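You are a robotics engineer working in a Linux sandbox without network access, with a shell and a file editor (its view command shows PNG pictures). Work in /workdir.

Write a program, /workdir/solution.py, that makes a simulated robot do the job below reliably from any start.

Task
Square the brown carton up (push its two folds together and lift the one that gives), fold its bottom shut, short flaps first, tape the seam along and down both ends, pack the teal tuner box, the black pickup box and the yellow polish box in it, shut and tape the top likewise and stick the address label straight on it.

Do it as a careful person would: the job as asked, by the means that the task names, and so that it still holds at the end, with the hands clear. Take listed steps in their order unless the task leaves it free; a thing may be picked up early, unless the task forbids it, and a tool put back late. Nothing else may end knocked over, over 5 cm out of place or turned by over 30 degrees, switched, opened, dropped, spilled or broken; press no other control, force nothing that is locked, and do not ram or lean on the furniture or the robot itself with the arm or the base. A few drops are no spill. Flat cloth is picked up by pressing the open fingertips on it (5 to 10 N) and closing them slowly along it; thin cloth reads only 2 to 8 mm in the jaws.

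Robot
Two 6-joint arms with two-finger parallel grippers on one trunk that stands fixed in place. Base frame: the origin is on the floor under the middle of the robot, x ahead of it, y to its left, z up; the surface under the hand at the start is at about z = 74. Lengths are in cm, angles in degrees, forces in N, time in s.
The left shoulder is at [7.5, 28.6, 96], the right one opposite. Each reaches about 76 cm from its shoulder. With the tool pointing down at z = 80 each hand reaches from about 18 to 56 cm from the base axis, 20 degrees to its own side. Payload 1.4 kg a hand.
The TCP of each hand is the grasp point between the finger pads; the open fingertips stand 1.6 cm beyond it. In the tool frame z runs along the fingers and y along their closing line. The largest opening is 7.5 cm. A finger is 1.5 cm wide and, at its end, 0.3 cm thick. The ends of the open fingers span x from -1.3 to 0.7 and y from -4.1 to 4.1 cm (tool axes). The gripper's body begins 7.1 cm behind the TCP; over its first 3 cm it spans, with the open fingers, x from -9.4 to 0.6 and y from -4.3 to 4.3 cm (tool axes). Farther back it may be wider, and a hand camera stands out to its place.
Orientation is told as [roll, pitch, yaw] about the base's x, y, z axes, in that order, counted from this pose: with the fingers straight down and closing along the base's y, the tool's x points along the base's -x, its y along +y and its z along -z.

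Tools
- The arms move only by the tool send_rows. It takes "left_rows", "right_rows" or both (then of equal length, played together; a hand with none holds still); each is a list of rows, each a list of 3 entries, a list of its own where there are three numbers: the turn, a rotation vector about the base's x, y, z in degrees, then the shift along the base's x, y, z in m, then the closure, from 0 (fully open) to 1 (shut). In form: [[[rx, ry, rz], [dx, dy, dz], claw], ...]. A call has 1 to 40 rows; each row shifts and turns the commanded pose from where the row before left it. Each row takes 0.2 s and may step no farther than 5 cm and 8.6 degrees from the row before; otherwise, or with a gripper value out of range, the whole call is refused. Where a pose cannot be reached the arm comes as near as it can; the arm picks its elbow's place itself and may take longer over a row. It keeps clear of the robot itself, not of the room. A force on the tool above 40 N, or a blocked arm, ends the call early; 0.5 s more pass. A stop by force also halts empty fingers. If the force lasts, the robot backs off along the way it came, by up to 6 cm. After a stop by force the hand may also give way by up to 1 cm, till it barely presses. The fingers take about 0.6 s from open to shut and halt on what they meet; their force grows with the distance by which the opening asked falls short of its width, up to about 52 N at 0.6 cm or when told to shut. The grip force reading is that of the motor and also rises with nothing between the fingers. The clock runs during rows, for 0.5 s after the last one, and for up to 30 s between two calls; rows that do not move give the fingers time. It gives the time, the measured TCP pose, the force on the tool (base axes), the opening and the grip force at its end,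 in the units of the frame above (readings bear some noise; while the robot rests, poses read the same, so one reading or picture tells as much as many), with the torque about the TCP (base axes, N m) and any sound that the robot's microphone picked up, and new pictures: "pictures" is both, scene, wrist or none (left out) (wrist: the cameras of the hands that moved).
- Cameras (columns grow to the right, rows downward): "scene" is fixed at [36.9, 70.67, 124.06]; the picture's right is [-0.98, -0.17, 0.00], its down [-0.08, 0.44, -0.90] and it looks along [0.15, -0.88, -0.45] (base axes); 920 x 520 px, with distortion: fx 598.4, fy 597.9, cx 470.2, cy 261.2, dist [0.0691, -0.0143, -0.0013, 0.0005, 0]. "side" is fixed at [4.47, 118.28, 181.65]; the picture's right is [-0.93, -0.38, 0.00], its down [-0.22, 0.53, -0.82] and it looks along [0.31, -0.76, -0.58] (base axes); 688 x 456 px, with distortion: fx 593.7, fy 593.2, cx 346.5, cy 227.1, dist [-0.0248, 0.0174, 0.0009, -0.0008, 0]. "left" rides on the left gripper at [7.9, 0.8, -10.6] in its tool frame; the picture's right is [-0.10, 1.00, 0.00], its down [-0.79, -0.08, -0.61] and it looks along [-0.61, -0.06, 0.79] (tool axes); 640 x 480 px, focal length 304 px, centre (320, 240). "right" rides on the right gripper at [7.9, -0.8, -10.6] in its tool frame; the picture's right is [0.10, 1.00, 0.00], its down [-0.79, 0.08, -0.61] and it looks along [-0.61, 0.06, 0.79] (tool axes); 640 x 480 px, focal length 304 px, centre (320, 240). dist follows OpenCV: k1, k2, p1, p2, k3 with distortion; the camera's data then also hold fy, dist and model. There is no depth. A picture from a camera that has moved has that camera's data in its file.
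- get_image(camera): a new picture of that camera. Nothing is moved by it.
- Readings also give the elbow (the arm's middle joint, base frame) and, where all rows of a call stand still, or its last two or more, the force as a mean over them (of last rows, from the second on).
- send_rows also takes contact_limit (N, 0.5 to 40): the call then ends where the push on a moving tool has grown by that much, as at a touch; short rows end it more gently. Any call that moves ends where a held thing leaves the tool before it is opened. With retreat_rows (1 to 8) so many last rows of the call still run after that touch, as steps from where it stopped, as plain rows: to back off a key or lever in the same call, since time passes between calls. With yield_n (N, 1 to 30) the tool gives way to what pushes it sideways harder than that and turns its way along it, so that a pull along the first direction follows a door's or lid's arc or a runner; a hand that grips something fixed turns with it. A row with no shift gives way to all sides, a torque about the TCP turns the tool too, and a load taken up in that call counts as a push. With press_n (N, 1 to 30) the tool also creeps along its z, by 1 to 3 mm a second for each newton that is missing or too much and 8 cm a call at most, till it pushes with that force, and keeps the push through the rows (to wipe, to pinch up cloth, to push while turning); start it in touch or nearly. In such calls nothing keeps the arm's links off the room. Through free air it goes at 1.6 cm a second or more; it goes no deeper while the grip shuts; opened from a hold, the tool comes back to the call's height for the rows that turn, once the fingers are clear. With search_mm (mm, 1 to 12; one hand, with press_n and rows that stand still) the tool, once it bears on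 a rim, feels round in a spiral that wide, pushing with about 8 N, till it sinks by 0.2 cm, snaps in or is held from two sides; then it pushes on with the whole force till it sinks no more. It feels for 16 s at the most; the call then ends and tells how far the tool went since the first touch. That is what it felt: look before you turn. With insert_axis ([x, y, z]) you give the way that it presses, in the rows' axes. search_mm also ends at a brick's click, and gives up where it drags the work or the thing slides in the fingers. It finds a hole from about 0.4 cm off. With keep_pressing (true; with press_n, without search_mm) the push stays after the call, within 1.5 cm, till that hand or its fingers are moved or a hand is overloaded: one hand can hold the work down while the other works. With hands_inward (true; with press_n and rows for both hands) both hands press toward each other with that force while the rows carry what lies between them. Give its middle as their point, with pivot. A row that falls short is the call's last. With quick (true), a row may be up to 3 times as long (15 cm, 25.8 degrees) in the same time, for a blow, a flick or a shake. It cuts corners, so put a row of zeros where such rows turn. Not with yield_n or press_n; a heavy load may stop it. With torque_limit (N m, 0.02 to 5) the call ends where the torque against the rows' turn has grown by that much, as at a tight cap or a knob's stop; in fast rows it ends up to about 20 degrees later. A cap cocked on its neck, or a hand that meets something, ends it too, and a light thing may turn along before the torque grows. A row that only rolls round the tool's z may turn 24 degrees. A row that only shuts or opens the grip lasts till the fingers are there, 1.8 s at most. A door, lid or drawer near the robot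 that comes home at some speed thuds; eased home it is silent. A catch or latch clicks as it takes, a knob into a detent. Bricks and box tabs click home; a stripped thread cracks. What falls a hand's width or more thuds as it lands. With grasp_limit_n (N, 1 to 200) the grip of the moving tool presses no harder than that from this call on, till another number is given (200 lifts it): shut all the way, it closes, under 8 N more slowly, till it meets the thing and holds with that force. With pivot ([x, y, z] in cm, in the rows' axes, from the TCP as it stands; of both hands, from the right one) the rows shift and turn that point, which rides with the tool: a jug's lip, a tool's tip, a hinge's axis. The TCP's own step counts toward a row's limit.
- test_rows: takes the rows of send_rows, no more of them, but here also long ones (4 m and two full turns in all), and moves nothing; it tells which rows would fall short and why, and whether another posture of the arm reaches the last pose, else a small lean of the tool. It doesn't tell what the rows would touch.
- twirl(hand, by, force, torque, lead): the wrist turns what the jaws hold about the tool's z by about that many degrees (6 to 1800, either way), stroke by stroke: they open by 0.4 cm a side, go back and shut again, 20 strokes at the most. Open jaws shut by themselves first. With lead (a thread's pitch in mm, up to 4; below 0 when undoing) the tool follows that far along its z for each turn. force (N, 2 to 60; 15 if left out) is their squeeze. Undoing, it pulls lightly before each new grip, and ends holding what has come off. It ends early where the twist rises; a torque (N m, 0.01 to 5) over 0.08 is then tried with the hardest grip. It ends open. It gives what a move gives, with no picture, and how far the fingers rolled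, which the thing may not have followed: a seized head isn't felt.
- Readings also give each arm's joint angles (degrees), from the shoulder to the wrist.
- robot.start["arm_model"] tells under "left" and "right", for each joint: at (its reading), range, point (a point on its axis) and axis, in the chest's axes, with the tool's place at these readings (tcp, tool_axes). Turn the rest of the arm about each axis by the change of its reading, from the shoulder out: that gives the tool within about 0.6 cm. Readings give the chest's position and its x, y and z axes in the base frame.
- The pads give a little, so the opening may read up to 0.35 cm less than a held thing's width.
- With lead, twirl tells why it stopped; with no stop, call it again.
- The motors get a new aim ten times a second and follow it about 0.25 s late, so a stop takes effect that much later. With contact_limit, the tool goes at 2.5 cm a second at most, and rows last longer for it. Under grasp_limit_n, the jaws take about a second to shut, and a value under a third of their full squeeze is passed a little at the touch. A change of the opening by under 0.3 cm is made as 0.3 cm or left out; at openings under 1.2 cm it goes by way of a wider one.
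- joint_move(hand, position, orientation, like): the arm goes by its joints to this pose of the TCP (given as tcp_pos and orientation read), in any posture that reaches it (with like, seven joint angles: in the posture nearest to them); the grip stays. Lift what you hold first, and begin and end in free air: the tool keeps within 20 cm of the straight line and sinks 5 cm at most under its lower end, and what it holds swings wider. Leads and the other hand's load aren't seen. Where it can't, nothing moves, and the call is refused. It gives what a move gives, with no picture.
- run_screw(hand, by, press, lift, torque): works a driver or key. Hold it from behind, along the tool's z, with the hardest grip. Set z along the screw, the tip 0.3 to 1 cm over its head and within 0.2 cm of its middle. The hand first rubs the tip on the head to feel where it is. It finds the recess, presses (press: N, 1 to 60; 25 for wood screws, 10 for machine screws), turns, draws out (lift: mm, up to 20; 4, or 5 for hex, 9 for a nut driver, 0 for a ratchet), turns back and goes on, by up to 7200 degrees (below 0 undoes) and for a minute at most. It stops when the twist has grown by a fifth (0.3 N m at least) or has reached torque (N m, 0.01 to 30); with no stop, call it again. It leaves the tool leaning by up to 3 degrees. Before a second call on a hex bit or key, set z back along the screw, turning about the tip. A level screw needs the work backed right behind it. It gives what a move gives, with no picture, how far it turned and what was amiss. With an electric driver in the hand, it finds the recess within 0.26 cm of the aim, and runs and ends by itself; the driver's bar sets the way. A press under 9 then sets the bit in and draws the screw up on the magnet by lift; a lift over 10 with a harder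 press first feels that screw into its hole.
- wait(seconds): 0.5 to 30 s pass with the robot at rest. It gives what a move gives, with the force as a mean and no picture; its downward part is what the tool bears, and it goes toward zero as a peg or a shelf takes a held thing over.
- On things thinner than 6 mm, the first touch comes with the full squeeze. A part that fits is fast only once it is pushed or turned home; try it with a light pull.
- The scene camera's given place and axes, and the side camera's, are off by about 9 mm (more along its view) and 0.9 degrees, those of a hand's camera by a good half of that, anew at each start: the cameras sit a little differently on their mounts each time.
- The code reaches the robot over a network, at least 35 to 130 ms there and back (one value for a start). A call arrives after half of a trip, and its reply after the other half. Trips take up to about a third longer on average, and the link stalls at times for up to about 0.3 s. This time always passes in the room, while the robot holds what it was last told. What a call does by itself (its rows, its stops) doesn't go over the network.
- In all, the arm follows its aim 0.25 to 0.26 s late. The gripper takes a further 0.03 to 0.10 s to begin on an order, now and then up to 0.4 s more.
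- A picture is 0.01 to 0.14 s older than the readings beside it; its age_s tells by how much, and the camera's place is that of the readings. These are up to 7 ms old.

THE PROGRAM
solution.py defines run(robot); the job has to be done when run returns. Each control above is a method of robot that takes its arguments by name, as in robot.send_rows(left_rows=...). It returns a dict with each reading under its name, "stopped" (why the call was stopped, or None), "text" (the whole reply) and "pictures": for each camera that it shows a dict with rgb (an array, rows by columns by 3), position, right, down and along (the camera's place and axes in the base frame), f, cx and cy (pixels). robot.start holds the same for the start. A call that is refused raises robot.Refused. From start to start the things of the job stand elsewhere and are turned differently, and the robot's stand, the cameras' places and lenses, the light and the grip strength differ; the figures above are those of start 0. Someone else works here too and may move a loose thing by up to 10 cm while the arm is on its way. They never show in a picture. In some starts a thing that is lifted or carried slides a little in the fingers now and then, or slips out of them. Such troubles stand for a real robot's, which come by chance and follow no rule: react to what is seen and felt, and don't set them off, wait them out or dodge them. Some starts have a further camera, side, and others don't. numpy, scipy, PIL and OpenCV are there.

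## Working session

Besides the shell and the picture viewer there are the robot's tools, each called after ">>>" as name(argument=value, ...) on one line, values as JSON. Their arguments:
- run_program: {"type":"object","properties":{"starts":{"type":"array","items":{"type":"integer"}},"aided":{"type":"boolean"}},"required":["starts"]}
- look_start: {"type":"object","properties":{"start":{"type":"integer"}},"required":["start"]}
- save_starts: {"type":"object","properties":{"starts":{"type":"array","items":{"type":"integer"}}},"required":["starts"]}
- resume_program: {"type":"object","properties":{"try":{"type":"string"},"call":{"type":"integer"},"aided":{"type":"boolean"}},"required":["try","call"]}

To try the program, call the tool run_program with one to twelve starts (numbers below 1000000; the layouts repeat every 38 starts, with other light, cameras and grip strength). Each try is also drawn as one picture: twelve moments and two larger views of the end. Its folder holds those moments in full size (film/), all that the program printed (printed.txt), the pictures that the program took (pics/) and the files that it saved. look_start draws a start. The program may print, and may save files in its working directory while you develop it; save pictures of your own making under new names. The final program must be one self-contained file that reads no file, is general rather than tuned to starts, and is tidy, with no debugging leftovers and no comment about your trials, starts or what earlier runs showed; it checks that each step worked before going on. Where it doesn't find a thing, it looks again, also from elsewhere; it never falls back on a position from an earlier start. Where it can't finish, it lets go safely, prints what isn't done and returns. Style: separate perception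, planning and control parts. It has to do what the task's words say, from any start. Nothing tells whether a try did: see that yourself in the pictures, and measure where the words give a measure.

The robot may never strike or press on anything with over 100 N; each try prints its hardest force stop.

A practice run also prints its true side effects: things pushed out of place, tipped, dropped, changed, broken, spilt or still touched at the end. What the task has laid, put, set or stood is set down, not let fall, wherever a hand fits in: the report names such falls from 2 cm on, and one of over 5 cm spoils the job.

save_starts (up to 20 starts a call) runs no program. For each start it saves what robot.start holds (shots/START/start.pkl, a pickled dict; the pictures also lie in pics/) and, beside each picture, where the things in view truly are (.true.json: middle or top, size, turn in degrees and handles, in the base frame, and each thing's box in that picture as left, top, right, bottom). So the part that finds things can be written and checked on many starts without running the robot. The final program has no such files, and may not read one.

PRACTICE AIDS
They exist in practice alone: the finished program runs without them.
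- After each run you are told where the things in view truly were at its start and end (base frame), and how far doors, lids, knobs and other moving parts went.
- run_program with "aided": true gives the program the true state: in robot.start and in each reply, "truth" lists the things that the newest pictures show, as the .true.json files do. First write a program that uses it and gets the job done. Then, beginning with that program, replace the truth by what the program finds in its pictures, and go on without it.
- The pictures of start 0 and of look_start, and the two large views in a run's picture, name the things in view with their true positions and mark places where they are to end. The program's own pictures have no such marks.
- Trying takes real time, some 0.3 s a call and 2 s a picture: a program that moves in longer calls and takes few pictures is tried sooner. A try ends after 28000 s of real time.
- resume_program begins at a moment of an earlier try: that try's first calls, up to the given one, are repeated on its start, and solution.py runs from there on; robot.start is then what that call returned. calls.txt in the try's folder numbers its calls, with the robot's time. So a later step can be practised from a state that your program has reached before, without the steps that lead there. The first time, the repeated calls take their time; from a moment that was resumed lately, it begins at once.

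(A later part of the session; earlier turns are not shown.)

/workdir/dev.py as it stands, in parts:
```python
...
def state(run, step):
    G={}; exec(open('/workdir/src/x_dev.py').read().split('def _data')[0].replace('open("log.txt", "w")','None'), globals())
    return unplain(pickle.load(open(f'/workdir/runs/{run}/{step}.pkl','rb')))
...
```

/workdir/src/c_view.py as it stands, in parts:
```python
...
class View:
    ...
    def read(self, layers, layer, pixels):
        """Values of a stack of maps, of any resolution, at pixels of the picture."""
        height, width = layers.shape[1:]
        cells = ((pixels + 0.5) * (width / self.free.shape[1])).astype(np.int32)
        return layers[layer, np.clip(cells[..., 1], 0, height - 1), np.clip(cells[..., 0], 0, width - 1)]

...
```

```bash
cd /workdir; cat src/g_ctl.py; cat src/d_things.py
```

```text
# ---------------------------------------------------------------- control: moving the arms

OTHER = {"left": "right", "right": "left"}
JOINT_LAG = vec(0.07, 0.12, 0.08, 0.33, 0.27, 0.32)
JOINT_DROOP = vec(-0.07, 0.13, -0.02, -0.04, -0.05, -0.05)


class Arms:
    """Moves both arms in true coordinates, by way of their models."""

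    def __init__(self, robot, room):
        self.robot, self.room, self.reply = robot, room, robot.start
        self.models = {hand: ArmModel(hand) for hand in SIDE}
        self.opening = {hand: self.gap(hand) for hand in SIDE}
        self.load = {hand: None for hand in SIDE}
        self.weight = {hand: (0.0, FINGERTIP) for hand in SIDE}
        self.lag = {hand: JOINT_DROOP for hand in SIDE}
        self.command, self.aim, self.trim, self.sounds, self.stopped = {}, {}, {}, [], set()
        for hand in SIDE:
            self.rebase(hand)

    def rebase(self, hand):
        """Finds the command that the robot holds for an arm from where that stands, if it presses on nothing."""
        q = self.readings(hand)
        self.command[hand] = forward(hand, q + np.degrees(self.carrying(hand, q) / JOINT_STIFFNESS) + self.lag[hand] - JOINT_DROOP)
        self.trim[hand], self.aim[hand] = np.zeros(6), Aim(self.pose(hand), gap=self.opening[hand])

    def recalibrate(self, models):
        self.models = models
        for hand in SIDE:
            self.aim[hand] = Aim(self.pose(hand), gap=self.opening[hand])

    def readings(self, hand):
        return np.delete(np.array(self.reply[hand + "_joint angles"], float), 2)

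    def angles(self, hand):
        """The readings, less what the gears give under the tool's load."""
        q = self.readings(hand)
        if not (self.weight[hand][0] or hand in self.aim and self.aim[hand].push.any()):
            return q
        own = weight_torques(hand, q)
        borne = np.radians(inverse(hand, self.command[hand]) - q - self.lag[hand] + JOINT_DROOP) * JOINT_STIFFNESS
        return q + gear_errors(own - borne) - gear_errors(own)

    def pose(self, hand):
        return self.models[hand].tool(self.angles(hand))

    def gap(self, hand):
        return float(self.reply[hand + "_finger_gap"])

    def force(self, hand):
        return np.array(self.reply[hand + "_force"], float)

    def posture(self, hand):
        return Posture(hand, inverse(hand, self.pose(hand)), self.gap(hand), self.load[hand])

    def carrying(self, hand, q):
        weight, middle = self.weight[hand]
        return joint_torques(hand, q, Z * weight, forward(hand, q)(middle))

    def commands_for(self, hand, track):
        """The poses to command so that the soft, rubbing joints follow a list of aims."""
        commands, last = [self.command[hand]], self.models[hand].readings(self.aim[hand].pose)
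        for aim in track:
            q = self.models[hand].readings(aim.pose)
            self.lag[hand], last = np.clip(self.lag[hand] + q - last, -JOINT_LAG, JOINT_LAG), q
            torques = joint_torques(hand, q, aim.push, forward(hand, q)(aim.point)) + self.carrying(hand, q)
            q = q + torques * JOINT_GIVE + self.lag[hand] + self.trim[hand] - JOINT_DROOP
            commands.append(forward(hand, np.clip(q, JOINT_LOW + 0.7, JOINT_HIGH - 0.7)))
        return commands

    def send(self, rows, options):
        """Returns whether all the rows ran."""
        try:
            self.reply = self.robot.send_rows(**rows, **options)
        except self.robot.Refused:
            return False
        self.sounds += (self.reply.get("heard") or "").replace(",", " ").split()
        return not self.reply["stopped"] and "out of reach" not in self.reply["text"]

    def play(self, tracks, **options):
        """Plays lists of aims, one aim a row."""
        commands = {hand: self.commands_for(hand, track) for hand, track in tracks.items()}
        rows = {hand: [] for hand in tracks}
        for k in range(len(next(iter(tracks.values())))):
            steps = {hand: (poses[k + 1].p - poses[k].p, rotvec(poses[k + 1].R @ poses[k].R.T)) for hand, poses in commands.items()}
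            parts = int(max(max(np.linalg.norm(shift) / 4.8, np.linalg.norm(spin) / 8.3) for shift, spin in steps.values())) + 1
            for hand, (shift, spin) in steps.items():
                if tracks[hand][k].gap is not None:
                    self.opening[hand] = tracks[hand][k].gap
                claw = float(np.clip(1 - self.opening[hand] / FULL_GAP, 0, 1))
                rows[hand] += [[(spin / parts).tolist(), (shift / parts / 100).tolist(), claw]] * parts
        count = len(next(iter(rows.values())))
        calls = math.ceil(count / 40)
        for k in range(calls):
            part = slice(k * count // calls, (k + 1) * count // calls)
            if not self.send({hand + "_rows": rows[hand][part] for hand in rows}, options):
                for hand in tracks:
                    self.opening[hand] = FULL_GAP * (1 - rows[hand][part][0][2])
                    if f"({hand} hand): the held thing left" in (self.reply["stopped"] or ""):
                        self.unload(hand)
                    self.rebase(hand)
                    self.stopped.add(hand)
                raise Halted(f"the {' or '.join(tracks)} arm was stopped")
        for hand, track in tracks.items():
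            self.command[hand], self.aim[hand] = commands[hand][-1], track[-1].changed(gap=self.opening[hand])

    def move(self, goals, pace=2.5, rest=0, **options):
        """Moves along straight lines through a pose or aim, or a list of them, for each hand; pace is in cm a row."""
        goals = {hand: [g if isinstance(g, Aim) else Aim(g) for g in (goal if isinstance(goal, list) else [goal])]
                 for hand, goal in goals.items()}
        tracks = {hand: [self.aim[hand]] for hand in goals}
        for k in range(max(map(len, goals.values()))):
            legs = {hand: (tracks[hand][-1], aims[min(k, len(aims) - 1)]) for hand, aims in goals.items()}
            length = max(max(a.pose.gap(b.pose)[0], a.pose.gap(b.pose)[1] / 3, np.linalg.norm(a.push - b.push) / 5)
                         for a, b in legs.values())
            count = max(1, math.ceil(length / pace))
            for hand, (a, b) in legs.items():
                tracks[hand] += [a.toward(b, (n + 1) / count) for n in range(count)]
        self.play({hand: track[1:] + track[-1:] * rest for hand, track in tracks.items()}, **options)

    def grip(self, hand, gap, **options):
        self.play({hand: [self.aim[hand].changed(gap=gap)] * 2}, **options)

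    def withdraw(self, hand, distance):
        """Draws a hand back along its fingers, and up or inward as far as its arm needs."""
        aim, other = self.aim[hand], self.posture(OTHER[hand])
        goals = [aim.away(unit(Z * up - Y * SIDE[hand] * inward - aim.pose.R[:, 2]) * distance)
                 for up, inward in ((0, 0), (0, 0.3), (0.4, 0.3), (0.4, 0.6), (0.8, 0.9))]
        self.move({hand: max(goals, key=lambda goal: min(1.5, self.room.ease(hand, goal, other, ignore=[CARTON])))}, 2.0)

    def travel(self, hand, goal, ignore=(), pace=4.0):
        """Takes one arm to an aim by a free way."""
        if joint_margin(hand, goal.pose) < 1:
            raise Trouble(f"a place is out of the {hand} arm's reach")
        way = [inverse(hand, self.aim[hand].pose)]
        way += self.room.route(hand, way[0], inverse(hand, goal.pose), max(self.gap(hand), goal.gap or 0),
                               self.posture(OTHER[hand]), self.load[hand], ignore)
        track = []
        for a, b in zip(way, way[1:]):
            shift, spin = forward(hand, a).gap(forward(hand, b))
            count = math.ceil(max(shift * 1.1, spin / 1.9, np.abs(b - a).max() / 2) / pace + 0.01)
            track += [Aim(forward(hand, a + (b - a) * (n + 1) / count)) for n in range(count)]
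        track[len(track) // 3:] = [aim.changed(gap=goal.gap) for aim in track[len(track) // 3:]]
        self.trim[hand] = np.zeros(6)
        self.play({hand: track + [goal]})
        if hand in self.stopped and self.load[hand] is None:
            self.stopped.remove(hand)
            self.rebase(hand)
            self.move({hand: goal})

    def unload(self, hand):
        self.load[hand], self.weight[hand] = None, (0.0, FINGERTIP)

    def come_off(self, hand):
        """Draws a hand out of whatever it is at. It lets go first, unless it carries something."""
        if self.gap(hand) < 1.0:
            self.unload(hand)
        with contextlib.suppress(Halted):
            self.relax(hand)
        with contextlib.suppress(Halted):
            if self.load[hand] is None and self.opening[hand] < self.gap(hand) - 0.1:
                self.grip(hand, min(FULL_GAP, self.gap(hand) + 2.0))
        aim, other = self.aim[hand], self.posture(OTHER[hand])
        ways = [unit(Z * up - aim.pose.R[:, 2] * back) for up, back in ((1, 1), (0.3, 1), (1, 0), (1, -0.5), (0, 1))]
        goals = [aim.away(way * distance) for distance in (8, 4) for way in ways]
        for goal in sorted(goals, key=lambda goal: -min(1.5, self.room.ease(hand, goal, other, self.load[hand], [CARTON])))[:3]:
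            with contextlib.suppress(Halted):
                return self.move({hand: goal}, 1.5)

    def place(self, hand):
        return self.pose(hand)(self.aim[hand].point)

    def miss(self, hand):
        return self.place(hand) - self.aim[hand].place

    def relax(self, hand):
        """Stops a hand's push, where it is."""
        self.move({hand: self.aim[hand].away(self.miss(hand))}, 1.0)

    def strain(self, hand):
        q = self.readings(hand)
        carried = np.degrees(self.carrying(hand, q) / JOINT_STIFFNESS)
        return inverse(hand, self.command[hand]) - q - carried - self.trim[hand] - self.lag[hand] + JOINT_DROOP

    def felt(self, hand):
        """The force with which the tool pushes, from how far the joints give way."""
        q = self.readings(hand)
        give = [np.degrees(joint_torques(hand, q, axis, forward(hand, q)(self.aim[hand].point)) / JOINT_STIFFNESS) for axis in (X, Y, Z)]
        return np.linalg.lstsq((np.array(give) / JOINT_LAG).T, self.strain(hand) / JOINT_LAG, rcond=None)[0]

    def stray(self, hand):
        """By how much a hand misses its aim, other than along its push."""
        miss, push = self.miss(hand), self.aim[hand].push
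        return miss - push * (push @ miss) / max(push @ push, 1e-6)

    def settle(self, *hands, within=0.15):
        """Makes up for what is left of the joints' friction and of a load's weight."""
        for _ in range(3):
            off = [hand for hand in hands if np.linalg.norm(self.stray(hand)) > within]
            if not off:
                return
            for hand in off:
                goal = self.aim[hand].pose.shifted(self.miss(hand) - self.stray(hand))
                self.trim[hand] = np.clip(self.trim[hand] + 0.7 * (inverse(hand, goal) - inverse(hand, self.pose(hand))), -4, 4)
            self.play({hand: [self.aim[hand]] for hand in off})

    def look(self, hand, slack=9):
        picture = self.robot.get_image(camera=hand)["pictures"][hand]
        in_the_way = np.vstack([self.posture(OTHER[hand]).bulk, self.posture(hand).upper_arm])
        return View(hand, picture, self.angles(hand), self.gap(hand), self.models[hand], in_the_way, slack)


# ---------------------------------------------------------------- the things' shapes

CARTON, GUN, LABEL = "brown carton", "tape gun", "address label"
CARD = 0.34
FLAP = 8.1
WALL_HALF = vec(11.17, 8.17)
HINGE_HEIGHT = (4.7, 5.1)
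SHUT_HEIGHT = HINGE_HEIGHT[1] + CARD / 2
OPEN_HEIGHT = HINGE_HEIGHT[1] + FLAP
UPRIGHT, SHORT_BENT, FAR_BENT, HALF_SHUT, SHUT = FLAP_STATES = (0, 0), (48, 0), (85, (0, 40)), (85, (48, 39)), (90, 90)
ONE_SHUT, SHORT_SHUT = ((37, 92), 0), (90, 0)
LEFT_FOLD, CREASE, RIGHT_FOLD = -11.0, 11.0, 27.0
FLAT_CARTON = Block(Pose(((LEFT_FOLD + RIGHT_FOLD) / 2, 0, 0.6)), (RIGHT_FOLD - LEFT_FOLD, 2 * OPEN_HEIGHT, 1.2))


class Carton:
    """The opened carton. Its frame lies in the middle of the walls, x along the seam and z toward the upper end.
    With shear, the long wall on the side of y is ahead of the other."""

    def __init__(self, pose, shear=0.0, below=OPEN_HEIGHT):
        self.pose, self.shear, self.below = pose, shear, below

    @property
    def ground(self):
        return self.pose @ Pose(-Z * self.below)

    @property
    def stands(self):
        return self.pose.R[2, 2] > 0.7

    def faced(self):
        """The same standing carton, its frame turned so that x leads away from the robot and to the left."""
        return Carton(self.pose @ Pose(R=turn(Z, 180 * (abs(wrap(self.pose.yaw - 75)) > 90))), self.shear, self.below)

    def wall(self, axis, side):
        """Frame in the middle of a wall, y upward and z out of it. Axis 0 has the short walls."""
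        skew = turn(Z, -self.shear)
        middle, out = (X * side * WALL_HALF[0], skew @ X * side) if axis == 0 else (skew @ Y * side * WALL_HALF[1], Y * side)
        return self.pose @ Pose(middle, np.column_stack([np.cross(Z, out), Z, out]))

    def flap(self, axis, side, angle):
        """Frame on an upper flap's hinge, y along the flap and z out of its outer face."""
        return self.wall(axis, side) @ Pose(Y * HINGE_HEIGHT[axis], turn(X, -angle))

    def flap_block(self, axis, side, angle):
        return Block(self.flap(axis, side, angle) @ Pose((0, FLAP / 2, 0)), (2 * WALL_HALF[1 - axis] - 2 * CARD, FLAP, CARD))

    def wall_block(self, axis, side):
        """A wall, with its lower flap while that is open."""
        low = min(self.below, HINGE_HEIGHT[axis] + FLAP)
        return Block(self.wall(axis, side) @ Pose(Y * (HINGE_HEIGHT[axis] - low) / 2), (2 * WALL_HALF[1 - axis], HINGE_HEIGHT[axis] + low, CARD))

    def blocks(self, short=0.0, long=0.0):
        """Walls and upper flaps, these folded in by the given angles (one for both, or one for each side)."""
        return [block for axis, angles in enumerate((short, long)) for side, angle in zip((1, -1), np.broadcast_to(angles, 2))
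                for block in (self.wall_block(axis, side), self.flap_block(axis, side, angle))]

    def hull(self, above=OPEN_HEIGHT):
        size = 2 * WALL_HALF + CARD + (2 * WALL_HALF[1] * abs(math.sin(math.radians(self.shear))), 0)
        return Block(self.pose @ Pose((0, 0, (above - self.below) / 2)), (*size, above + self.below))


def flap_height(angle):
    """How high over the carton's middle a long flap reaches."""
    return SHUT_HEIGHT + FLAP * max(0, math.cos(math.radians(angle)))


def standing(frame, below, shear=0.0):
    """The carton as it stands on a level frame."""
    return Carton(frame @ Pose(Z * below), shear, below)


def lying(frame, shear=0.0):
    """The carton as it lies on its front wall, its middle over a level frame. Its bottom is the upper end."""
    return Carton(frame @ Pose(Z * (WALL_HALF[1] * math.cos(math.radians(shear)) + CARD / 2), turn(X, 90)), shear)


def standing_forms(below, flaps):
    """The forms in which to look for the standing carton; with both ends open it may be sheared."""
    loose = below == OPEN_HEIGHT and np.hstack(flaps).min() < 20
    return [(functools.partial(standing, below=below), shear, flaps) for shear in ((3, 16) if loose else (0,))]


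LYING_FORMS = [(lying, shear, UPRIGHT) for shear in (4, 18, 32)]
TURNING_FORMS = standing_forms(SHUT_HEIGHT, UPRIGHT) + standing_forms(OPEN_HEIGHT, SHUT)

ROLL = vec(3.7, 0.9, 0.0)
ROLLER = vec(14.15, -5.05, 0.0)
ROLLER_RADIUS = 1.2
GUN_WIDTH = 5.8
GUN_WEIGHT = 3.0
GUN_MIDDLE = vec(0.5, -1.0, 0.0)
HANDLE_Y = -1.7
GUN_BALLS = np.array([(*(ROLL + turn(Z, a) @ X * 3.3 + Z * z), 2.1) for a in range(0, 360, 45) for z in (-1, 1)]
                     + [(x, HANDLE_Y, 0, 1.7) for x in (-14, -11.5, -9, -6.5, -4)]
                     + [(x, y, z, 1.3) for x, y in ((14.15, -5.05), (12.7, -2.8), (10.5, -4)) for z in (-1.6, 1.6)])
GUN_BLOCKS = [Drum(Pose(ROLL - Z * 0.2), (10.8, 10.8, 5.4)), Block(Pose((11.8, -3.6, -0.2)), (7.2, 5.4, 5.4)),
              Block(Pose((2, -2.5, -2.4)), (12, 5, 1)), Block(Pose((-8.7, HANDLE_Y, 0)), (13, 2.1, 3.0))]

BOXES = {"teal tuner box": vec(11.0, 5.5, 4.0), "black pickup box": vec(11.5, 5.0, 3.5), "yellow polish box": vec(8.5, 4.0, 3.5)}
LABEL_SIZE = vec(11.4, 7.6, 0.02)
LABEL_HEIGHT = 7.5
FEEDER = Block(Pose((2.8, 0, -3.8)), (10.8, 11.6, 7.4))
UNDER_LABEL = Block(Pose(-Z * LABEL_HEIGHT / 2), LABEL_SIZE + Z * LABEL_HEIGHT)
LEAFLET = Block(Pose(R=turn(Y, 30)) @ Pose((0.2, 0, 15.4)), (0.4, 42, 30))
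```

```bash
cd /workdir; ALL=1 W=400 ./cv.sh 091 40 square_up | sed -n 9,16p; ls runs/091_start40 runs/091_start40/film | head -40; grep -n "^64\|^ *64" runs/091_start40/calls.txt | cut -c1-600; cat cv.sh; cat src/x_dev.py | head -120
```

```text
#60 t97 l [42.1 23.  74.6] F3 g0.0 w 2.0 
#61 t100 l [42.1 22.8 74.2] F15 g0.0 r [52.4 -9.9 76.5] F8 g7.49 w 2.0 
#62 t106 l [42.2 23.4 74.3] F22 g0.0 r [51.1 -7.  84.4] F12 g7.49 w 31.8 
   spread 36.5
   TRUE [46.5  5.9 78.6] 106.8 up 90 wall 31.8 B [0, 0, 0, 0] T [0, 0, 0, 0]
#64 t110 l [42.5 20.5 74.5] F1 g0.0 r [51.4 -3.6 91.4] F7 g7.49 w 57.0 stopped in row 21 (left hand): the force on the tool passed its limit at 45 N (the readings are from after the stop); the commanded pose is now the measured one stopped in row 21 (left hand): the force on the tool passed its limit at 45 N (the readings are from after the stop); the commanded pose is now the measured one
#65 t114 l [40.4 28.  91.2] F2 g0.0 r [47.3  2.7 89.1] F6 g7.49 w 16.3 
#66 t117 r [45.2  9.6 83.9] F5 g7.49 w 16.3 
runs/091_start40:
calls.txt
film
film.png
log.txt
look_round.pkl
pics
printed.txt
replies.pkl
shots.pkl
solution.py
square_up.pkl
world.pkl

runs/091_start40/film:
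00_0s.png
01_13s.png
02_27s.png
03_34s.png
04_46s.png
05_60s.png
06_95s.png
07_106s.png
08_114s.png
09_122s.png
10_139s.png
11_148s.png
64:64 110.5 s send_rows
#!/bin/bash
# cv.sh RUN START FROMSTEP [TOSTEP]: compact log
f=/workdir/runs/$1_start$2/log.txt
awk -v a="== $3 " -v b="== $4 " 'index($0,a)==1{p=1} index($0,b)==1&&b!="==  "{if(p)exit} p' $f | grep -v "agree \[" | { if [ -z "$ALL" ]; then grep -v "^#"; else cat; fi; } | cut -c1-${W:-170}


# ---- development helpers (not part of the final program)
import resource, time, pickle, os, sys, traceback
np.set_printoptions(precision=1, suppress=True, linewidth=200)
_LOG = open("log.txt", "w")
def log(*a):
    print(*[round(float(x), 2) if isinstance(x, (float, np.floating)) else x for x in a], file=_LOG, flush=True)
_KINDS = {c.__name__: c for c in (Pose, Block, Drum, Aim, ArmModel, Carton)}
def plain(o):
    if type(o).__name__ in _KINDS: return {"__k": type(o).__name__, **{k: plain(v) for k, v in vars(o).items()}}
    if isinstance(o, dict): return {k: plain(v) for k, v in o.items()}
    if isinstance(o, (list, tuple)): return type(o)(plain(v) for v in o)
    return o
def unplain(o):
    if isinstance(o, dict) and "__k" in o:
        r = object.__new__(_KINDS[o["__k"]]); vars(r).update({k: unplain(v) for k, v in o.items() if k != "__k"}); return r
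    if isinstance(o, dict): return {k: unplain(v) for k, v in o.items()}
    if isinstance(o, (list, tuple)): return type(o)(unplain(v) for v in o)
    return o
def _data(o): return {k: plain(v) for k, v in vars(o).items() if k not in ("robot", "room", "arms", "eyes", "reply", "random", "views") and not isinstance(v, Skill) and not callable(v) or isinstance(v, Pose)}
def _parts(job): return dict(job=job, arms=job.arms, room=job.room, eyes=job.eyes, **{k: v for k, v in vars(job).items() if isinstance(v, Skill)})
class Spy:
    def __init__(s, robot):
        s.robot, s.start, s.Refused, s.n, s.truth, s.arms, s.wall, s.offset = robot, robot.start, robot.Refused, 0, {}, None, None, np.zeros(3)
        s.take(robot.start); s.dump = open("replies.pkl", "wb"); s.shots = open("shots.pkl", "wb"); s.pics = 0
    def take(s, r):
        for t in r.get("truth", []) or []:
            s.truth[t["name"]] = dict(t, n=s.n)
            if t["name"].endswith("wall"): s.axis = np.array(t["axis"]); s.wall = round(180 - t["now"], 1) if "back" in t["name"] else t["now"]
    def get_image(s, **k):
        r = s.robot.get_image(**k); s.n += 1; s.take(r); return r
    def wait(s, **k):
        s.n += 1; return s.robot.wait(**k)
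    def send_rows(s, **k):
        r = s.robot.send_rows(**k); s.n += 1; s.take(r)
        pickle.dump((s.n, {a: b for a, b in r.items() if a != "pictures"}, dict(s.truth)), s.dump); s.dump.flush()
        line = f"#{s.n} t{r['t']:.0f}"
        for h in SIDE:
            if h + "_rows" in k:
                P = s.arms.models[h].tool(np.delete(np.array(r[h + "_joint angles"], float), 2))
                line += f" {h[0]} {P(FINGERTIP)} F{np.linalg.norm(r[h + '_force']):.0f} g{r[h + '_finger_gap']}"
        extra = [l[:160] for l in r["text"].split("\n") if l and not l.startswith(("t:", "left_", "right_", "chest", "left joints", "right joints", "truth", "stops so far"))]
        log(line, "w", s.wall, r["stopped"] or "", *extra)
        return r
    def carton(s):
        c = s.truth["brown carton"]; ey = -unit(s.axis); ex = turn(Z, c["yaw"]) @ X; ex = unit(ex - ey * (ex @ ey)); ez = np.cross(ex, ey)
        w = math.radians(s.wall)
        return Pose(np.array(c["centre"]) + s.offset + ez * (0.17 + 8 * math.sin(w)) + ex * 8 * math.cos(w), np.column_stack([ex, -ez, ey]))
    def state(s, cam="scene"):
        if cam: s.get_image(camera=cam)
        T = s.truth
        if "brown carton" not in T or s.wall is None: return
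        K = s.carton(); now = lambda end: [round(T.get(f"brown carton {w} {end} flap", {}).get("now", -99)) for w in ("left", "right", "front", "back")]
        log("   TRUE", K.p, round(K.yaw % 180, 1), "up", round(math.degrees(math.acos(np.clip(K.R[2, 2], -1, 1)))), "wall", s.wall, "B", now("bottom"), "T", now("top"))
def watch(cls, name, after=None, before=None):
    f = getattr(cls, name)
    def g(self, *a, **k):
        if before: before(self, *a, **k)
        r = f(self, *a, **k)
        if after: after(self, r, *a, **k)
        return r
    setattr(cls, name, g)
def watch_fn(name, after):
    f = globals()[name]
    def g(*a, **k):
        t = time.process_time(); r = f(*a, **k); after(r, time.process_time() - t, *a, **k); return r
    globals()[name] = g
TRUE_NAMES = {CARTON: ("brown carton", 0, 360), GUN: ("red tape gun", 0, 360), LABEL: ("address label", 90, 360), **{n: (n, 0, 180) for n in BOXES}}
def rig(robot, resume=None):
    spy = Spy(robot); job = Job(spy); spy.arms = job.arms
    if resume:
        state = pickle.load(open("/workdir/runs/" + resume + ".pkl", "rb")); spy.n, spy.offset = state["n"], state["offset"]; spy.truth = {**state["truth"], **spy.truth}
        for k, o in _parts(job).items(): vars(o).update(unplain(state.get(k, {})))
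    def shot(arms, v, *a, **k):
        pickle.dump(dict(n=spy.n, hand=v.hand, readings=v.readings, gap=v.gap, balls=v.balls, f=v.f, centre=v.centre, errors=arms.models[v.hand].errors,
                         jpg=cv2.imencode(".png", v.rgb)[1] if spy.n < 0 else None, truth=dict(spy.truth), offset=spy.offset), spy.shots); spy.shots.flush()
    watch(Arms, "look", shot)
    def noted(eyes, r, name, pose):
        tn, dy, per = TRUE_NAMES[name]; t = spy.truth.get(tn)
        if t: log("   note", name, pose.p[:2], round(pose.yaw), "err", (pose.p - t["centre"] - spy.offset)[:2], round(wrap(pose.yaw - t["yaw"] - dy, per), 1))
    watch(Eyes, "note", noted)
    watch(Eyes, "slip", lambda eyes, r, v: log("   slip", r.p, round(r.gap(Pose())[1], 1), "roller", (TAPING_GRASP @ r @ TAPING_GRASP.inv())(ROLLER) - ROLLER))
    watch(Eyes, "label", lambda eyes, r: log("   label seen", r and (eyes.carton.pose.inv()(r.p), round(wrap(r.yaw - eyes.carton.pose.yaw, 180), 1))))
    def surveyed(eyes, r):
        d = [eyes.places[n].p - spy.truth[t[0]]["centre"] for n, t in TRUE_NAMES.items() if t[0] in spy.truth]
        if d: spy.offset = np.median(d, axis=0) * (1, 1, 0)
        log("   offset", spy.offset, "table", eyes.table.corners()[0, :2], [np.round(m.errors[:6], 1) for m in eyes.arms.models.values()])
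    watch(Eyes, "survey", surveyed)
    watch_fn("find_leaflet", lambda r, t, views, table: pickle.dump((dict(leaflet=(r.p, r.R), table=table.corners()[0, :2]), spy.truth), open("world.pkl", "wb")))
    def fitted(r, t, forms, guess, views, *a):
        K = r[1].pose; log("   SEEN", K.p, round(K.yaw % 180, 1), "shear", r[1].shear, r[2].astype(int).ravel(), "agree", r[3], "views", len(views), "cpu", t); spy.state(None)
    watch_fn("fit_carton", fitted)
    def mishap(job):
        e = sys.exc_info()[1]; log("!  MISHAP", e, [f"{f.name}:{f.lineno}" for f in traceback.extract_tb(e.__traceback__)[1:]]); spy.state()
    watch(Job, "let_go", before=mishap)
    watch(Eyes, "tape", lambda eyes, r, *a: (log("   TAPE", np.max(CONTRASTS, axis=0).round(2).tolist(), "views", len(CONTRASTS)), CONTRASTS.clear()))
    CONTRASTS = []; watch_fn("tape_contrasts", lambda r, t, *a: CONTRASTS.append(r))
    watch(Fit, "agreement", lambda fit, r, pose: spy.n > 45 and len(fit.shape.spots) and log("   agree", np.round(np.array(r) * 100)))
    return spy, job
TRIES = 3
def play(spy, job, steps):
    for step in steps.split():
        pickle.dump(dict({k: _data(o) for k, o in _parts(job).items()}, n=spy.n, offset=spy.offset, truth=spy.truth), open(f"{step}.pkl", "wb"))
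        log("==", step, "from call", spy.n, "cpu", round(time.process_time()), "MB", resource.getrusage(0).ru_maxrss // 1024)
        try: job.do(getattr(job, step.rstrip("2")), TRIES)
        except Trouble as e:
            log("!! TROUBLE", e, [f"{f.name}:{f.lineno}" for f in traceback.extract_tb(e.__traceback__)[1:]]); print("trouble in", step, e); spy.state(); return False
        except Exception:
            log(traceback.format_exc()); raise
    pickle.dump(dict({k: _data(o) for k, o in _parts(job).items()}, n=spy.n, offset=spy.offset, truth=spy.truth), open("end.pkl", "wb"))
    log("== end from call", spy.n, "cpu", round(time.process_time())); print("all done"); return True
```

```bash
cd /workdir; cat src/f_plan.py
```

```text
# ---------------------------------------------------------------- planning: room for the arms

JOINT_STIFFNESS = vec(330, 380, 400, 18, 11.5, 11.5)
JOINT_GIVE = np.degrees(1 / JOINT_STIFFNESS) + GEAR_GIVE
BODY = [Block(Pose((-1, 0, 86)), (37.6, 120, 8.4)), Block(Pose((0, 0, 100)), (12, 12, 120))]
WAY_LOW, WAY_HIGH = vec(-90, -50, 30, -85, 6, -114), vec(130, 114, 171, 85, 174, 114)


class Trouble(Exception):
    """A step could not be done."""


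class Halted(Trouble):
    """An arm was stopped, or lost what it held."""


class Aim:
    """Where a tool is to be, with what force one of its points is to push there, and how wide its jaws stand."""

    def __init__(self, pose, push=(0, 0, 0), point=FINGERTIP, gap=None):
        self.pose, self.push, self.point, self.gap = pose, np.array(push, float), np.array(point, float), gap

    @classmethod
    def at(cls, place, axes, point=FINGERTIP, push=(0, 0, 0), gap=None):
        return cls(Pose(place - axes @ point, axes), push, point, gap)

    @property
    def place(self):
        return self.pose(self.point)

    def changed(self, **parts):
        return Aim(**{**vars(self), **parts})

    def away(self, shift):
        """The same aim, shifted and pushing on nothing."""
        return self.changed(pose=self.pose.shifted(shift), push=(0, 0, 0))

    def closed_on_point(self, gap):
        """The same aim with the jaws narrower, the finger that has its point staying in place."""
        return Aim.at(self.place, self.pose.R, self.point - Y * np.sign(self.point[1]) * (self.gap - gap) / 2, self.push, gap)

    def toward(self, other, s):
        def between(a, b):
            return a + s * (b - a)

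        gap = other.gap if self.gap is None or other.gap is None else between(self.gap, other.gap)
        return Aim.at(between(self.place, other.place), self.pose.toward(other.pose, s).R, between(self.point, other.point),
                      between(self.push, other.push), gap)

    def posture(self, hand, load=None):
        return Posture(hand, inverse(hand, self.pose), self.gap or 0.0, load)

    def margin(self, hand):
        """Degrees by which the joints stay inside their ranges, also with what they have to be commanded on for the push."""
        margin = joint_margin(hand, self.pose)
        if margin < 0 or not self.push.any():
            return margin
        q = inverse(hand, self.pose)
        q = q + joint_torques(hand, q, self.push, self.place) * JOINT_GIVE
        return min(margin, (q - JOINT_LOW).min() + 3, (JOINT_HIGH - q).min() + 3)


class Room:
    """The obstacles round the arms, and free ways between them."""

    def __init__(self):
        self.blocks = {"table": [Block(Pose((60, 0, TABLE_Z - 20)), (200, 200, 40))]}
        self.random = np.random.default_rng(0)

    def put(self, name, pose):
        self.blocks[name] = [block.on(pose) for block in THINGS[name].blocks]

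    def having(self, name, blocks):
        """Another room, in which one thing takes up other blocks."""
        room = Room()
        room.blocks = {**self.blocks, name: blocks}
        return room

    def bound(self, table, leaflet, gun):
        """Notes the wall at the table's right end, the instruction board, and the other work that lies beyond the tape gun."""
        near, right, _ = table.corners()[0]
        beyond = Pose((near + 33, gun.p[1] + 59, TABLE_Z))
        self.blocks["surroundings"] = [Block(Pose((50, right - 21, 100)), (200, 40, 200)), Block(beyond, (66, 100, 8)),
                                       Block(leaflet @ LEAFLET.pose @ Pose(X * 3), LEAFLET.size + X * 6),
                                       Block(beyond @ LEAFLET.pose @ Pose(X * 3), (6, 100, 30))]

    def obstacles(self, ignore=()):
        return [block for name, blocks in self.blocks.items() if name not in ignore for block in blocks]

    def space(self, points, ignore=()):
        """Least distance of some points from what stands on and about the table."""
        return float(min(block.distances(points).min() for block in self.obstacles(("table", *ignore)) + BODY))

    def clearance(self, posture, other=None, ignore=(), touched=()):
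        """Least distance of an arm from the obstacles, itself and the other arm. Fingertips may meet touched blocks."""
        points, radii = posture.outline[:, :3], posture.outline[:, 3]
        gaps = [(block.distances(points) - radii).min() for block in self.obstacles(ignore)]
        body = min((block.distances(points) - radii).min() for block in BODY)
        gaps.append(min(body + 1.0, 8 * body + 1.0))
        for block in touched:
            distances = block.distances(points) - radii
            distances[:len(FINGER_TAPER)] = np.where(FINGER_TAPER > 10, 10, distances[:len(FINGER_TAPER)] * FINGER_TAPER)
            gaps.append(distances.min())
        gaps.append(ball_gap(posture.front, posture.upper_arm) - 1.5)
        if other is not None:
            gaps.append(ball_gap(posture.bulk, other.bulk))
        return float(min(gaps))

    def ease(self, hand, aim, other=None, load=None, ignore=(), touched=()):
        """How well an arm takes an aim: its clearance in cm, or less where a joint nears its end."""
        reach = aim.margin(hand) / 5
        if reach < 0.6:
            return reach - 5
        room = self.clearance(aim.posture(hand, load), other, ignore, touched)
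        return min(reach, room, 3.0) + 0.05 * min(reach, 7.0) + 0.05 * min(room, 6.0)

    def rank(self, hand, options, others=None, load=None, ignore=(), touched=None, least=0.8, enough=4.0):
        """Of options (penalty, aims in a list or in named stages) the one that the arm takes with most ease: that ease and its aims."""
        best, chosen = -math.inf, (-math.inf, None)
        for penalty, stages in options:
            worst, aims = enough, sum(stages.values(), []) if isinstance(stages, dict) else stages
            for k in sorted(range(len(aims)), key=lambda k: -abs(2 * k - len(aims))):
                if worst - penalty <= best or worst < least:
                    break
                other = others[k] if isinstance(others, list) else others
                worst = min(worst, self.ease(hand, aims[k], other, load, ignore, touched[k] if touched else ()))
            if worst - penalty > best and worst >= least:
                best, chosen = worst - penalty, (worst, stages)
        return chosen

    def choose(self, hand, options, *others, **conditions):
        aims = self.rank(hand, options, *others, **conditions)[1]
        if aims is None:
            raise Trouble(f"the {hand} hand has no room to work")
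        return aims

    def route(self, hand, start, goal, gap, other, load=None, ignore=()):
        """Joint angles of the corners of a free way from start to goal; it keeps a margin, less so near its ends,
        and a wider one from the other arm."""
        def room_at(q):
            posture = Posture(hand, q, gap, load)
            return vec(self.clearance(posture, None, ignore), ball_gap(posture.bulk, other.bulk) * 0.45)

        def free(a, b, margin):
            count = int(np.abs(b - a).max() / 3) + 1
            for k in sorted(range(1, count + 1), key=lambda k: -(k & -k)):
                q = a + (b - a) * k / count
                if (room_at(q) < np.minimum(margin, np.minimum(*(have + margin / 30 * np.abs(q - end).max() for end, have in ends)))).any():
                    return False
            return True

        ends = [(q, room_at(q) - 0.2) for q in (start, goal)]
        for margin in (2.5, 1.4, 0.6):
            way = self.explore(hand, start, goal, functools.partial(free, margin=margin))
            if way:
                return way
        raise Trouble(f"no free way for the {hand} arm")

    def explore(self, hand, start, goal, free):
        """Grows a tree of free steps from each end till they meet."""
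        if free(start, goal):
            return [goal]
        trees = [[(start, None)], [(goal, None)]]
        for attempt in range(1000):
            tree, facing = trees[attempt % 2], trees[1 - attempt % 2]
            if attempt % 4 < 2:
                node = tree[self.random.integers(len(tree))]
                target = inverse(hand, forward(hand, node[0]).shifted(self.random.normal((0, 0, 5), 4)))
            else:
                target = start + (goal - start) * self.random.random() + self.random.normal(size=6) * (15 + attempt / 20)
                node = min(tree, key=lambda item: np.linalg.norm(item[0] - target))
                target = node[0] + (target - node[0]) * self.random.choice((0.3, 1.0))
            if (np.clip(target, WAY_LOW, WAY_HIGH) != target).any() or not free(node[0], target):
                continue
            tree.append((target, node))
            nearest = min(facing, key=lambda item: np.linalg.norm(item[0] - target))
            if free(target, nearest[0]):
                way = self.branch(tree[-1])[::-1] + self.branch(nearest)
                return self.shortened(way[::-1] if attempt % 2 else way, free)[1:]
        return None

    @staticmethod
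    def branch(node):
        return [node[0]] + (Room.branch(node[1]) if node[1] else [])

    @staticmethod
    def shortened(way, free):
        for _ in range(5):
            k = 1
            while k < len(way) - 1:
                nearer = (2 * way[k] + way[k - 1] + way[k + 1]) / 4
                if free(way[k - 1], way[k + 1]):
                    del way[k]
                    continue
                if free(way[k - 1], nearer) and free(nearer, way[k + 1]):
                    way[k] = nearer
                k += 1
        return way
```

View /workdir/runs/091_start40/film/07_106s.png

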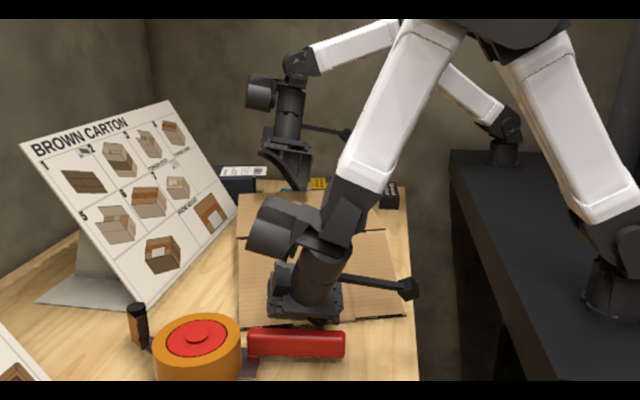

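```bash
cd /workdir; for r in 086 087 088 089 090 091; do for d in runs/${r}_start*; do s=${d##*start}; ALL=1 W=110 ./cv.sh $r $s square_up stand_up 2>/dev/null | grep -A1 -B0 "TRUE" | grep "^#" | head -1 | sed "s/^/$r $s /"; done; done; cat dev.py | head -80
```

```text
089 0 #62 t100 l [43.  13.5 75.9] F2 g0.0 r [43.2  2.3 89.2] F6 g7.5 w 126.8 
089 14 #71 t120 l [46.  12.6 75.9] F3 g0.0 r [42.8  2.4 89.1] F7 g7.45 w 129.9 
089 21 #71 t120 l [31.5  8.7 75.4] F3 g0.0 r [35.  -2.7 89.1] F6 g7.5 w 129.4 
089 29 #62 t102 l [43.7 10.6 76.1] F5 g0.0 r [47.6  0.3 88.3] F7 g7.48 w 135.0 
089 34 #71 t115 l [36.  14.1 76. ] F2 g0.0 r [35.1  2.8 89.3] F7 g7.45 w 126.8 
089 37 #64 t109 l [52.3  8.5 75.6] F6 g0.0 r [47.8 -3.4 89.3] F9 g7.44 w 120.1 
089 8 #69 t115 l [48.   0.9 75.6] F11 g0.0 r [ 50.5 -13.6  89.6] F13 g7.51 w 113.4 
089 9 #62 t105 l [41.5  4.7 75.6] F2 g0.0 r [39.2 -6.3 89.4] F7 g7.49 w 126.2 
090 43 #64 t102 l [37.  13.2 75.9] F2 g0.0 r [40.3  1.5 89.1] F6 g7.47 w 132.8 
090 47 #63 t101 l [41.6  4.5 75.7] F3 g0.0 r [39.2 -6.6 89.5] F7 g7.5 w 124.8 
090 50 #63 t105 l [45.7  6.  75.7] F3 g0.0 r [44.9 -5.3 89.2] F6 g7.49 w 126.3 
090 56 #64 t107 l [43.3 12.9 75.9] F4 g0.0 r [45.5  2.  89.1] F8 g7.49 w 129.3 
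090 59 #81 t125 l [37.1  9.4 75.9] F3 g0.0 r [35.  -2.4 89.3] F4 g7.46 w 129.3 
090 66 #63 t102 l [35.1  8.6 75.8] F9 g0.0 r [37.1 -4.8 89.6] F12 g7.48 w 113.2 
090 72 #73 t115 l [36.3 14.1 75.9] F3 g0.0 r [35.5  2.8 89.5] F7 g7.48 w 125.6 
090 75 #64 t108 l [52.3  8.7 75.4] F6 g0.0 r [47.6 -3.2 89.1] F11 g7.5 w 119.5 
091 39 #73 t128 l [40.5  4.7 75.8] F3 g0.0 r [42.8 -6.2 89. ] F5 g7.5 w 128.4 
091 40 #64 t110 l [42.5 20.5 74.5] F1 g0.0 r [51.4 -3.6 91.4] F7 g7.49 w 57.0 stopped in row 21 (left hand): the forc
091 41 #64 t114 l [51.8  7.1 76. ] F3 g0.0 r [47.6 -3.1 89.2] F8 g7.48 w 131.3 
091 42 #64 t112 l [51.   8.1 76.1] F4 g0.0 r [46.6 -2.4 89.1] F8 g7.48 w 135.0 
091 44 #64 t117 l [46.  13.8 75.7] F3 g0.0 r [47.4  3.  88.8] F6 g7.5 w 132.6 
091 45 #62 t115 l [45.2  6.8 75.7] F4 g0.0 r [45.9 -4.5 89. ] F8 g7.5 w 130.0 
091 48 #64 t112 l [47.7 12.5 76. ] F2 g0.0 r [44.   2.1 89.2] F7 g7.5 w 129.2 
091 49 #73 t126 l [39.8 13.6 75.7] F3 g0.0 r [42.1  2.7 89.1] F7 g7.47 w 127.6 
091 51 #65 t115 r [42.1 -9.5 76.7] F2 g7.49 w 2.0 
091 53 #65 t108 l [45.4 22.2 74.4] F1 g0.0 w 2.0 
# offline helpers
import json, pickle, glob, os, sys
for _f in ('a_kin','b_body','c_calib','c_view','d_things','e_fit','e_things','f_plan','f2_asquare','f2_flaps','f2_gun','f2_clamp','f2_boxes','g_ctl','g_eyes'): exec(open(f'/workdir/src/{_f}.py').read())
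np.set_printoptions(precision=2, suppress=True, linewidth=200)
def load(path):
    d=json.load(open(path[:-4]+'.json')); d['rgb']=cv2.imread(path)[:,:,::-1].copy(); return d
def campose(d):
    M=np.array([d['right'],d['down'],d['along']],float).T
    return Pose(d['position'],Rotation.from_matrix(M).as_matrix())
def proj(d,pts,P=None):
    P=P or campose(d); c=P.inv()(np.asarray(pts,float))
    return np.stack([d['f']*c[...,0]/c[...,2]+d['cx'],d['f']*c[...,1]/c[...,2]+d['cy']],-1)
def truth(i):
    th={}
    for f in glob.glob(f'/workdir/shots/{i}/pics/*.true.json'):
        for t in json.load(open(f))['things']: th[t['name']]=t
    return th
def draw(im,uv,col=(255,0,0),closed=True):
    cv2.polylines(im,[np.round(np.asarray(uv)*16).astype(np.int32)],closed,col,1,cv2.LINE_AA,4)
def save(im,name='/workdir/pics/m.png'): cv2.imwrite(name,im[:,:,::-1])
def grid(ims,cols,w=None):
    if w: ims=[cv2.resize(i,(w,int(i.shape[0]*w/i.shape[1])),interpolation=cv2.INTER_AREA) for i in ims]
    h=max(i.shape[0] for i in ims); ww=max(i.shape[1] for i in ims); rows=(len(ims)+cols-1)//cols
    M=np.zeros((rows*h,cols*ww,3),np.uint8)
    for k,i in enumerate(ims): M[(k//cols)*h:(k//cols)*h+i.shape[0],(k%cols)*ww:(k%cols)*ww+i.shape[1]]=i
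    return M
CAL35 = {"left": [1.13, 0.67, -0.4, -1.34, -0.39, 0.25, -0.31, -0.08, -0.2, 0.37, 0.11, 0.01, -0.06, -0.95], "right": [-0.48, 0.64, 0.02, 1.0, 1.12, -4.56, 0.05, 0.21, 0.12, 0.08, 0.16, -0.14, -0.4, -1.23]}
def replies(run):
    f=open(f'/workdir/runs/{run}/replies.pkl','rb'); out=[]
    while True:
        try: out.append(pickle.load(f))
        except EOFError: return out
def projd(d,pts):
    c=campose(d).inv()(np.asarray(pts,float))
    return cv2.projectPoints(c,np.zeros(3),np.zeros(3),np.array([[d['f'],0,d['cx']],[0,d.get('fy',d['f']),d['cy']],[0,0,1]]),np.array(d.get('dist',[0]*5),float))[0][:,0]
def why(room, hand, aim, other=None, load=None, touched=(), ignore=(), lim=2):
    if joint_margin(hand, aim.pose) < -50: return 'far'
    p = aim.posture(hand, load); pts, rad = p.outline[:, :3], p.outline[:, 3]
    g = {f'{n}'[:6]+str(k): (b.distances(pts) - rad) for n, bs in list(room.blocks.items()) + [('t',touched)] if n not in ignore for k, b in enumerate(bs)}
    g = {n: (round(float(d.min()), 1), int(d.argmin())) for n, d in g.items() if d.min() < lim}
    if joint_margin(hand, aim.pose)<5*lim: g['q']=p.q.round().astype(int).tolist()
    if ball_gap(p.front, p.upper_arm) - 1.5<lim: g['own']=round(ball_gap(p.front, p.upper_arm) - 1.5, 1)
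    if other and ball_gap(p.bulk, other.bulk)<lim: g['other']=round(ball_gap(p.bulk, other.bulk), 1)
    return g
def true_carton(T):
    c = T["brown carton"]; w = [t for n, t in T.items() if n.endswith("wall")]
    w = T.get("brown carton left wall") or w[0]
    ey = -unit(w["axis"]); ang = 180 - w["now"] if "back" in w["name"] else w["now"]
    ex = turn(Z, c["yaw"]) @ X; ex = unit(ex - ey * (ex @ ey)); ez = np.cross(ex, ey); a = math.radians(ang)
    return Pose(np.array(c["centre"]) + ez * (0.17 + 8 * math.sin(a)) + ex * 8 * math.cos(a), np.column_stack([ex, -ez, ey]))
def tool_of(r, h): return ArmModel(h, CAL35[h]).tool(np.delete(np.array(r[h + "_joint angles"], float), 2))
STARTS69=(1,3,8,12,14,21,23,28,29,33,34,37)
def survey(run):
    data,T=pickle.load(open(f'/workdir/runs/{run}/survey.pkl','rb')); fs=sorted(glob.glob(f'/workdir/runs/{run}/pics/*.png'))
    fs=[f for f in fs if not os.path.basename(f).startswith('000') and f.endswith(('left.png','right.png'))][:len(data)]
    return [View(h,dict(rgb=cv2.imread(f)[:,:,::-1],f=ff,cx=c[0]+.5,cy=c[1]+.5),q,7.5,ArmModel(h),(),31) for (h,q,ff,c),f in zip(data,fs)],T

def calibrated(s,run='069'):
    V,T=survey(f'{run}_start{s}'); e,poses,pts=pickle.load(open(f'/workdir/runs/{run}_start{s}/cal.pkl','rb'))
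    for v,(p,R) in zip(V,poses): v.pose=Pose(p,R); v.mask(ArmModel(v.hand,e[v.hand]))
    return V,T,{h:ArmModel(h,e[h]) for h in e},pts

def overlay(v,shape,pose,zoom=None,size=400,screens=()):
    r,sp=shape.shown(v,pose,screens); P=v.project(pose(shape.rims[r])); ok=v.sees(pose(shape.rims[r]))
    Q=P[ok] if ok.sum()>3 else P; c=np.clip((Q.min(0)+Q.max(0))/2,0,(640,480)); half=min(320,(Q.max(0)-Q.min(0)).max()/2+12); k=size/2/half
    im=np.where(v.free[...,None]>0,v.rgb,v.rgb//2+np.uint8([0,0,90]))
    im=cv2.warpAffine(im,np.array([[k,0,size/2-k*c[0]],[0,k,size/2-k*c[1]]]),(size,size),flags=cv2.INTER_CUBIC)
    for p in (P-c)*k+size/2: cv2.circle(im,tuple(np.rint(np.clip(p,-999,9999)*4).astype(int).tolist()),4,(0,255,0),-1,cv2.LINE_AA,2)
    return im

def ortho(V,P,xr,yr,res=0.1,stat=np.nanmedian):
    xs,ys=np.meshgrid(np.arange(*xr,res),np.arange(yr[1],yr[0],-res)); G=P(np.stack([xs,ys,xs*0],-1)); st=[]
    for v in V:
        uv=v.project(G).astype(np.float32); ok=cv2.remap(v.free,uv[...,0],uv[...,1],0)>0; im=cv2.remap(v.rgb,uv[...,0],uv[...,1],1).astype(np.float32); im[~ok]=np.nan; st.append(im)
    import warnings; warnings.simplefilter('ignore')
    return np.nan_to_num(stat(st,0)).astype(np.uint8)
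def gridl(im,xr,yr,res,step=2):
    for x in range(int(np.ceil(xr[0]/step))*step,int(xr[1]),step):
        u=int((x-xr[0])/res); im[:6,u]=255; cv2.putText(im,str(x),(u-6,18),0,.35,(255,255,255))
    for y in range(int(np.ceil(yr[0]/step))*step,int(yr[1]),step):
```

```bash
cd /workdir; sed -n 80,140p dev.py; cat > /tmp/a.py <<'E'
exec(open('/workdir/dev.py').read())
S=state('091_start40','square_up')
print(type(S), S.keys() if isinstance(S,dict) else len(S))
E
python3 /tmp/a.py
```

```text
    for y in range(int(np.ceil(yr[0]/step))*step,int(yr[1]),step):
        u=int((yr[1]-y)/res)-1; im[u,:6]=255; cv2.putText(im,str(y),(8,u+3),0,.35,(255,255,255))
    return im
def layout(i):
    """true poses of a layout; table and leaflet from a survey where there is one"""
    T=truth(i)
    for run in sorted(glob.glob(f'/workdir/runs/*_start{i}/survey.pkl')): T={**pickle.load(open(run,'rb'))[1],**T}
    worlds=[pickle.load(open(p,'rb')) for p in sorted(glob.glob(f'/workdir/runs/*_start{i}/world.pkl'))[:1]]
    for F,t in worlds: T={**t,**T}
    f=lambda n,z,dy=0: Pose((*T[n]['centre'][:2],TABLE_Z+z),turn(Z,T[n]['yaw']+dy)) if n in T else None
    W={CARTON:f('brown carton',0),GUN:f('red tape gun',2.9),LABEL:f('address label',7.5,90),**{n:f(n,BOXES[n][2]/2) for n in BOXES}}
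    p=f'/workdir/runs/069_start{i}/found.pkl'
    for F in [pickle.load(open(p,'rb'))] if os.path.exists(p) else [w[0] for w in worlds]: W['leaflet']=Pose(*F['leaflet']); W['table']=F['table']
    if 'table' not in W: W['table']=(W[LABEL].p[0]-37.5,W[LABEL].p[1]-14)
    return W

def filled(i):
    W=layout(i); e=W['table']
    if W[CARTON] is None: W[CARTON]=Pose((e[0]+14,e[1]+57,TABLE_Z),turn(Z,-90))
    if W[GUN] is None: W[GUN]=Pose((e[0]+20,e[1]+77,TABLE_Z+2.9),turn(Z,180))
    return W

def room_of(W):
    room=Room()
    for n in THINGS: room.put(n,W[n])
    e=W.get('table',(W[GUN].p[0]-20,W[GUN].p[1]-77)); room.bound(Block(Pose((e[0]+50,e[1]+100,54)),(100,200,40)),W.get('leaflet',Pose((e[0]+41,e[1]+49,74))),W[GUN]); return room
FULL=[i for i in range(38) if all(layout(i)[n] is not None for n in THINGS)]
def state(run, step):
    G={}; exec(open('/workdir/src/x_dev.py').read().split('def _data')[0].replace('open("log.txt", "w")','None'), globals())
    return unplain(pickle.load(open(f'/workdir/runs/{run}/{step}.pkl','rb')))
def tools(run, step, n):
    M=state(run,step)['arms']['models']; r=[x for x in replies(run) if x[0]==n][0][1]
    return {h:M[h].tool(np.delete(np.array(r[h+'_joint angles'],float),2)) for h in SIDE}, r

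def shots(run):
    f=open(f'/workdir/runs/{run}/shots.pkl','rb'); out=[]
    files=[p for p in sorted(glob.glob(f'/workdir/runs/{run}/pics/*.png')) if p.endswith(('left.png','right.png')) and not os.path.basename(p).startswith('000')]
    while True:
        try: out.append(pickle.load(f))
        except EOFError: return list(zip(out[::-1], files[::-1]))[::-1]
def view_of(d, p):
    return View(d['hand'], dict(rgb=cv2.imread(p)[:,:,::-1], f=d['f'], cx=d['centre'][0]+.5, cy=d['centre'][1]+.5), d['readings'], d['gap'], ArmModel(d['hand'], d['errors']), d['balls'])

def true_gun(g, guess, off):
    from scipy.optimize import least_squares
    c=np.array(g['centre'])+off; h=np.array(g['handles'][0])+off
    def res(w):
        R=from_rotvec(w)@guess.R
        return np.r_[(c+R@vec(-8.7,-1.7,0)-h)/0.05, (math.degrees(math.acos(R[2,2]))-g['tilt'])/0.5, wrap(Pose(R=R).yaw-g['yaw'])*math.hypot(R[0,0],R[1,0])/0.5, w/50]
    s=least_squares(res,np.zeros(3)); return Pose(c,from_rotvec(s.x)@guess.R), s.cost
<class 'dict'> dict_keys(['job', 'arms', 'room', 'eyes', 'squaring', 'carrying', 'folding', 'taping', 'packing', 'labelling', 'n', 'offset', 'truth'])
```

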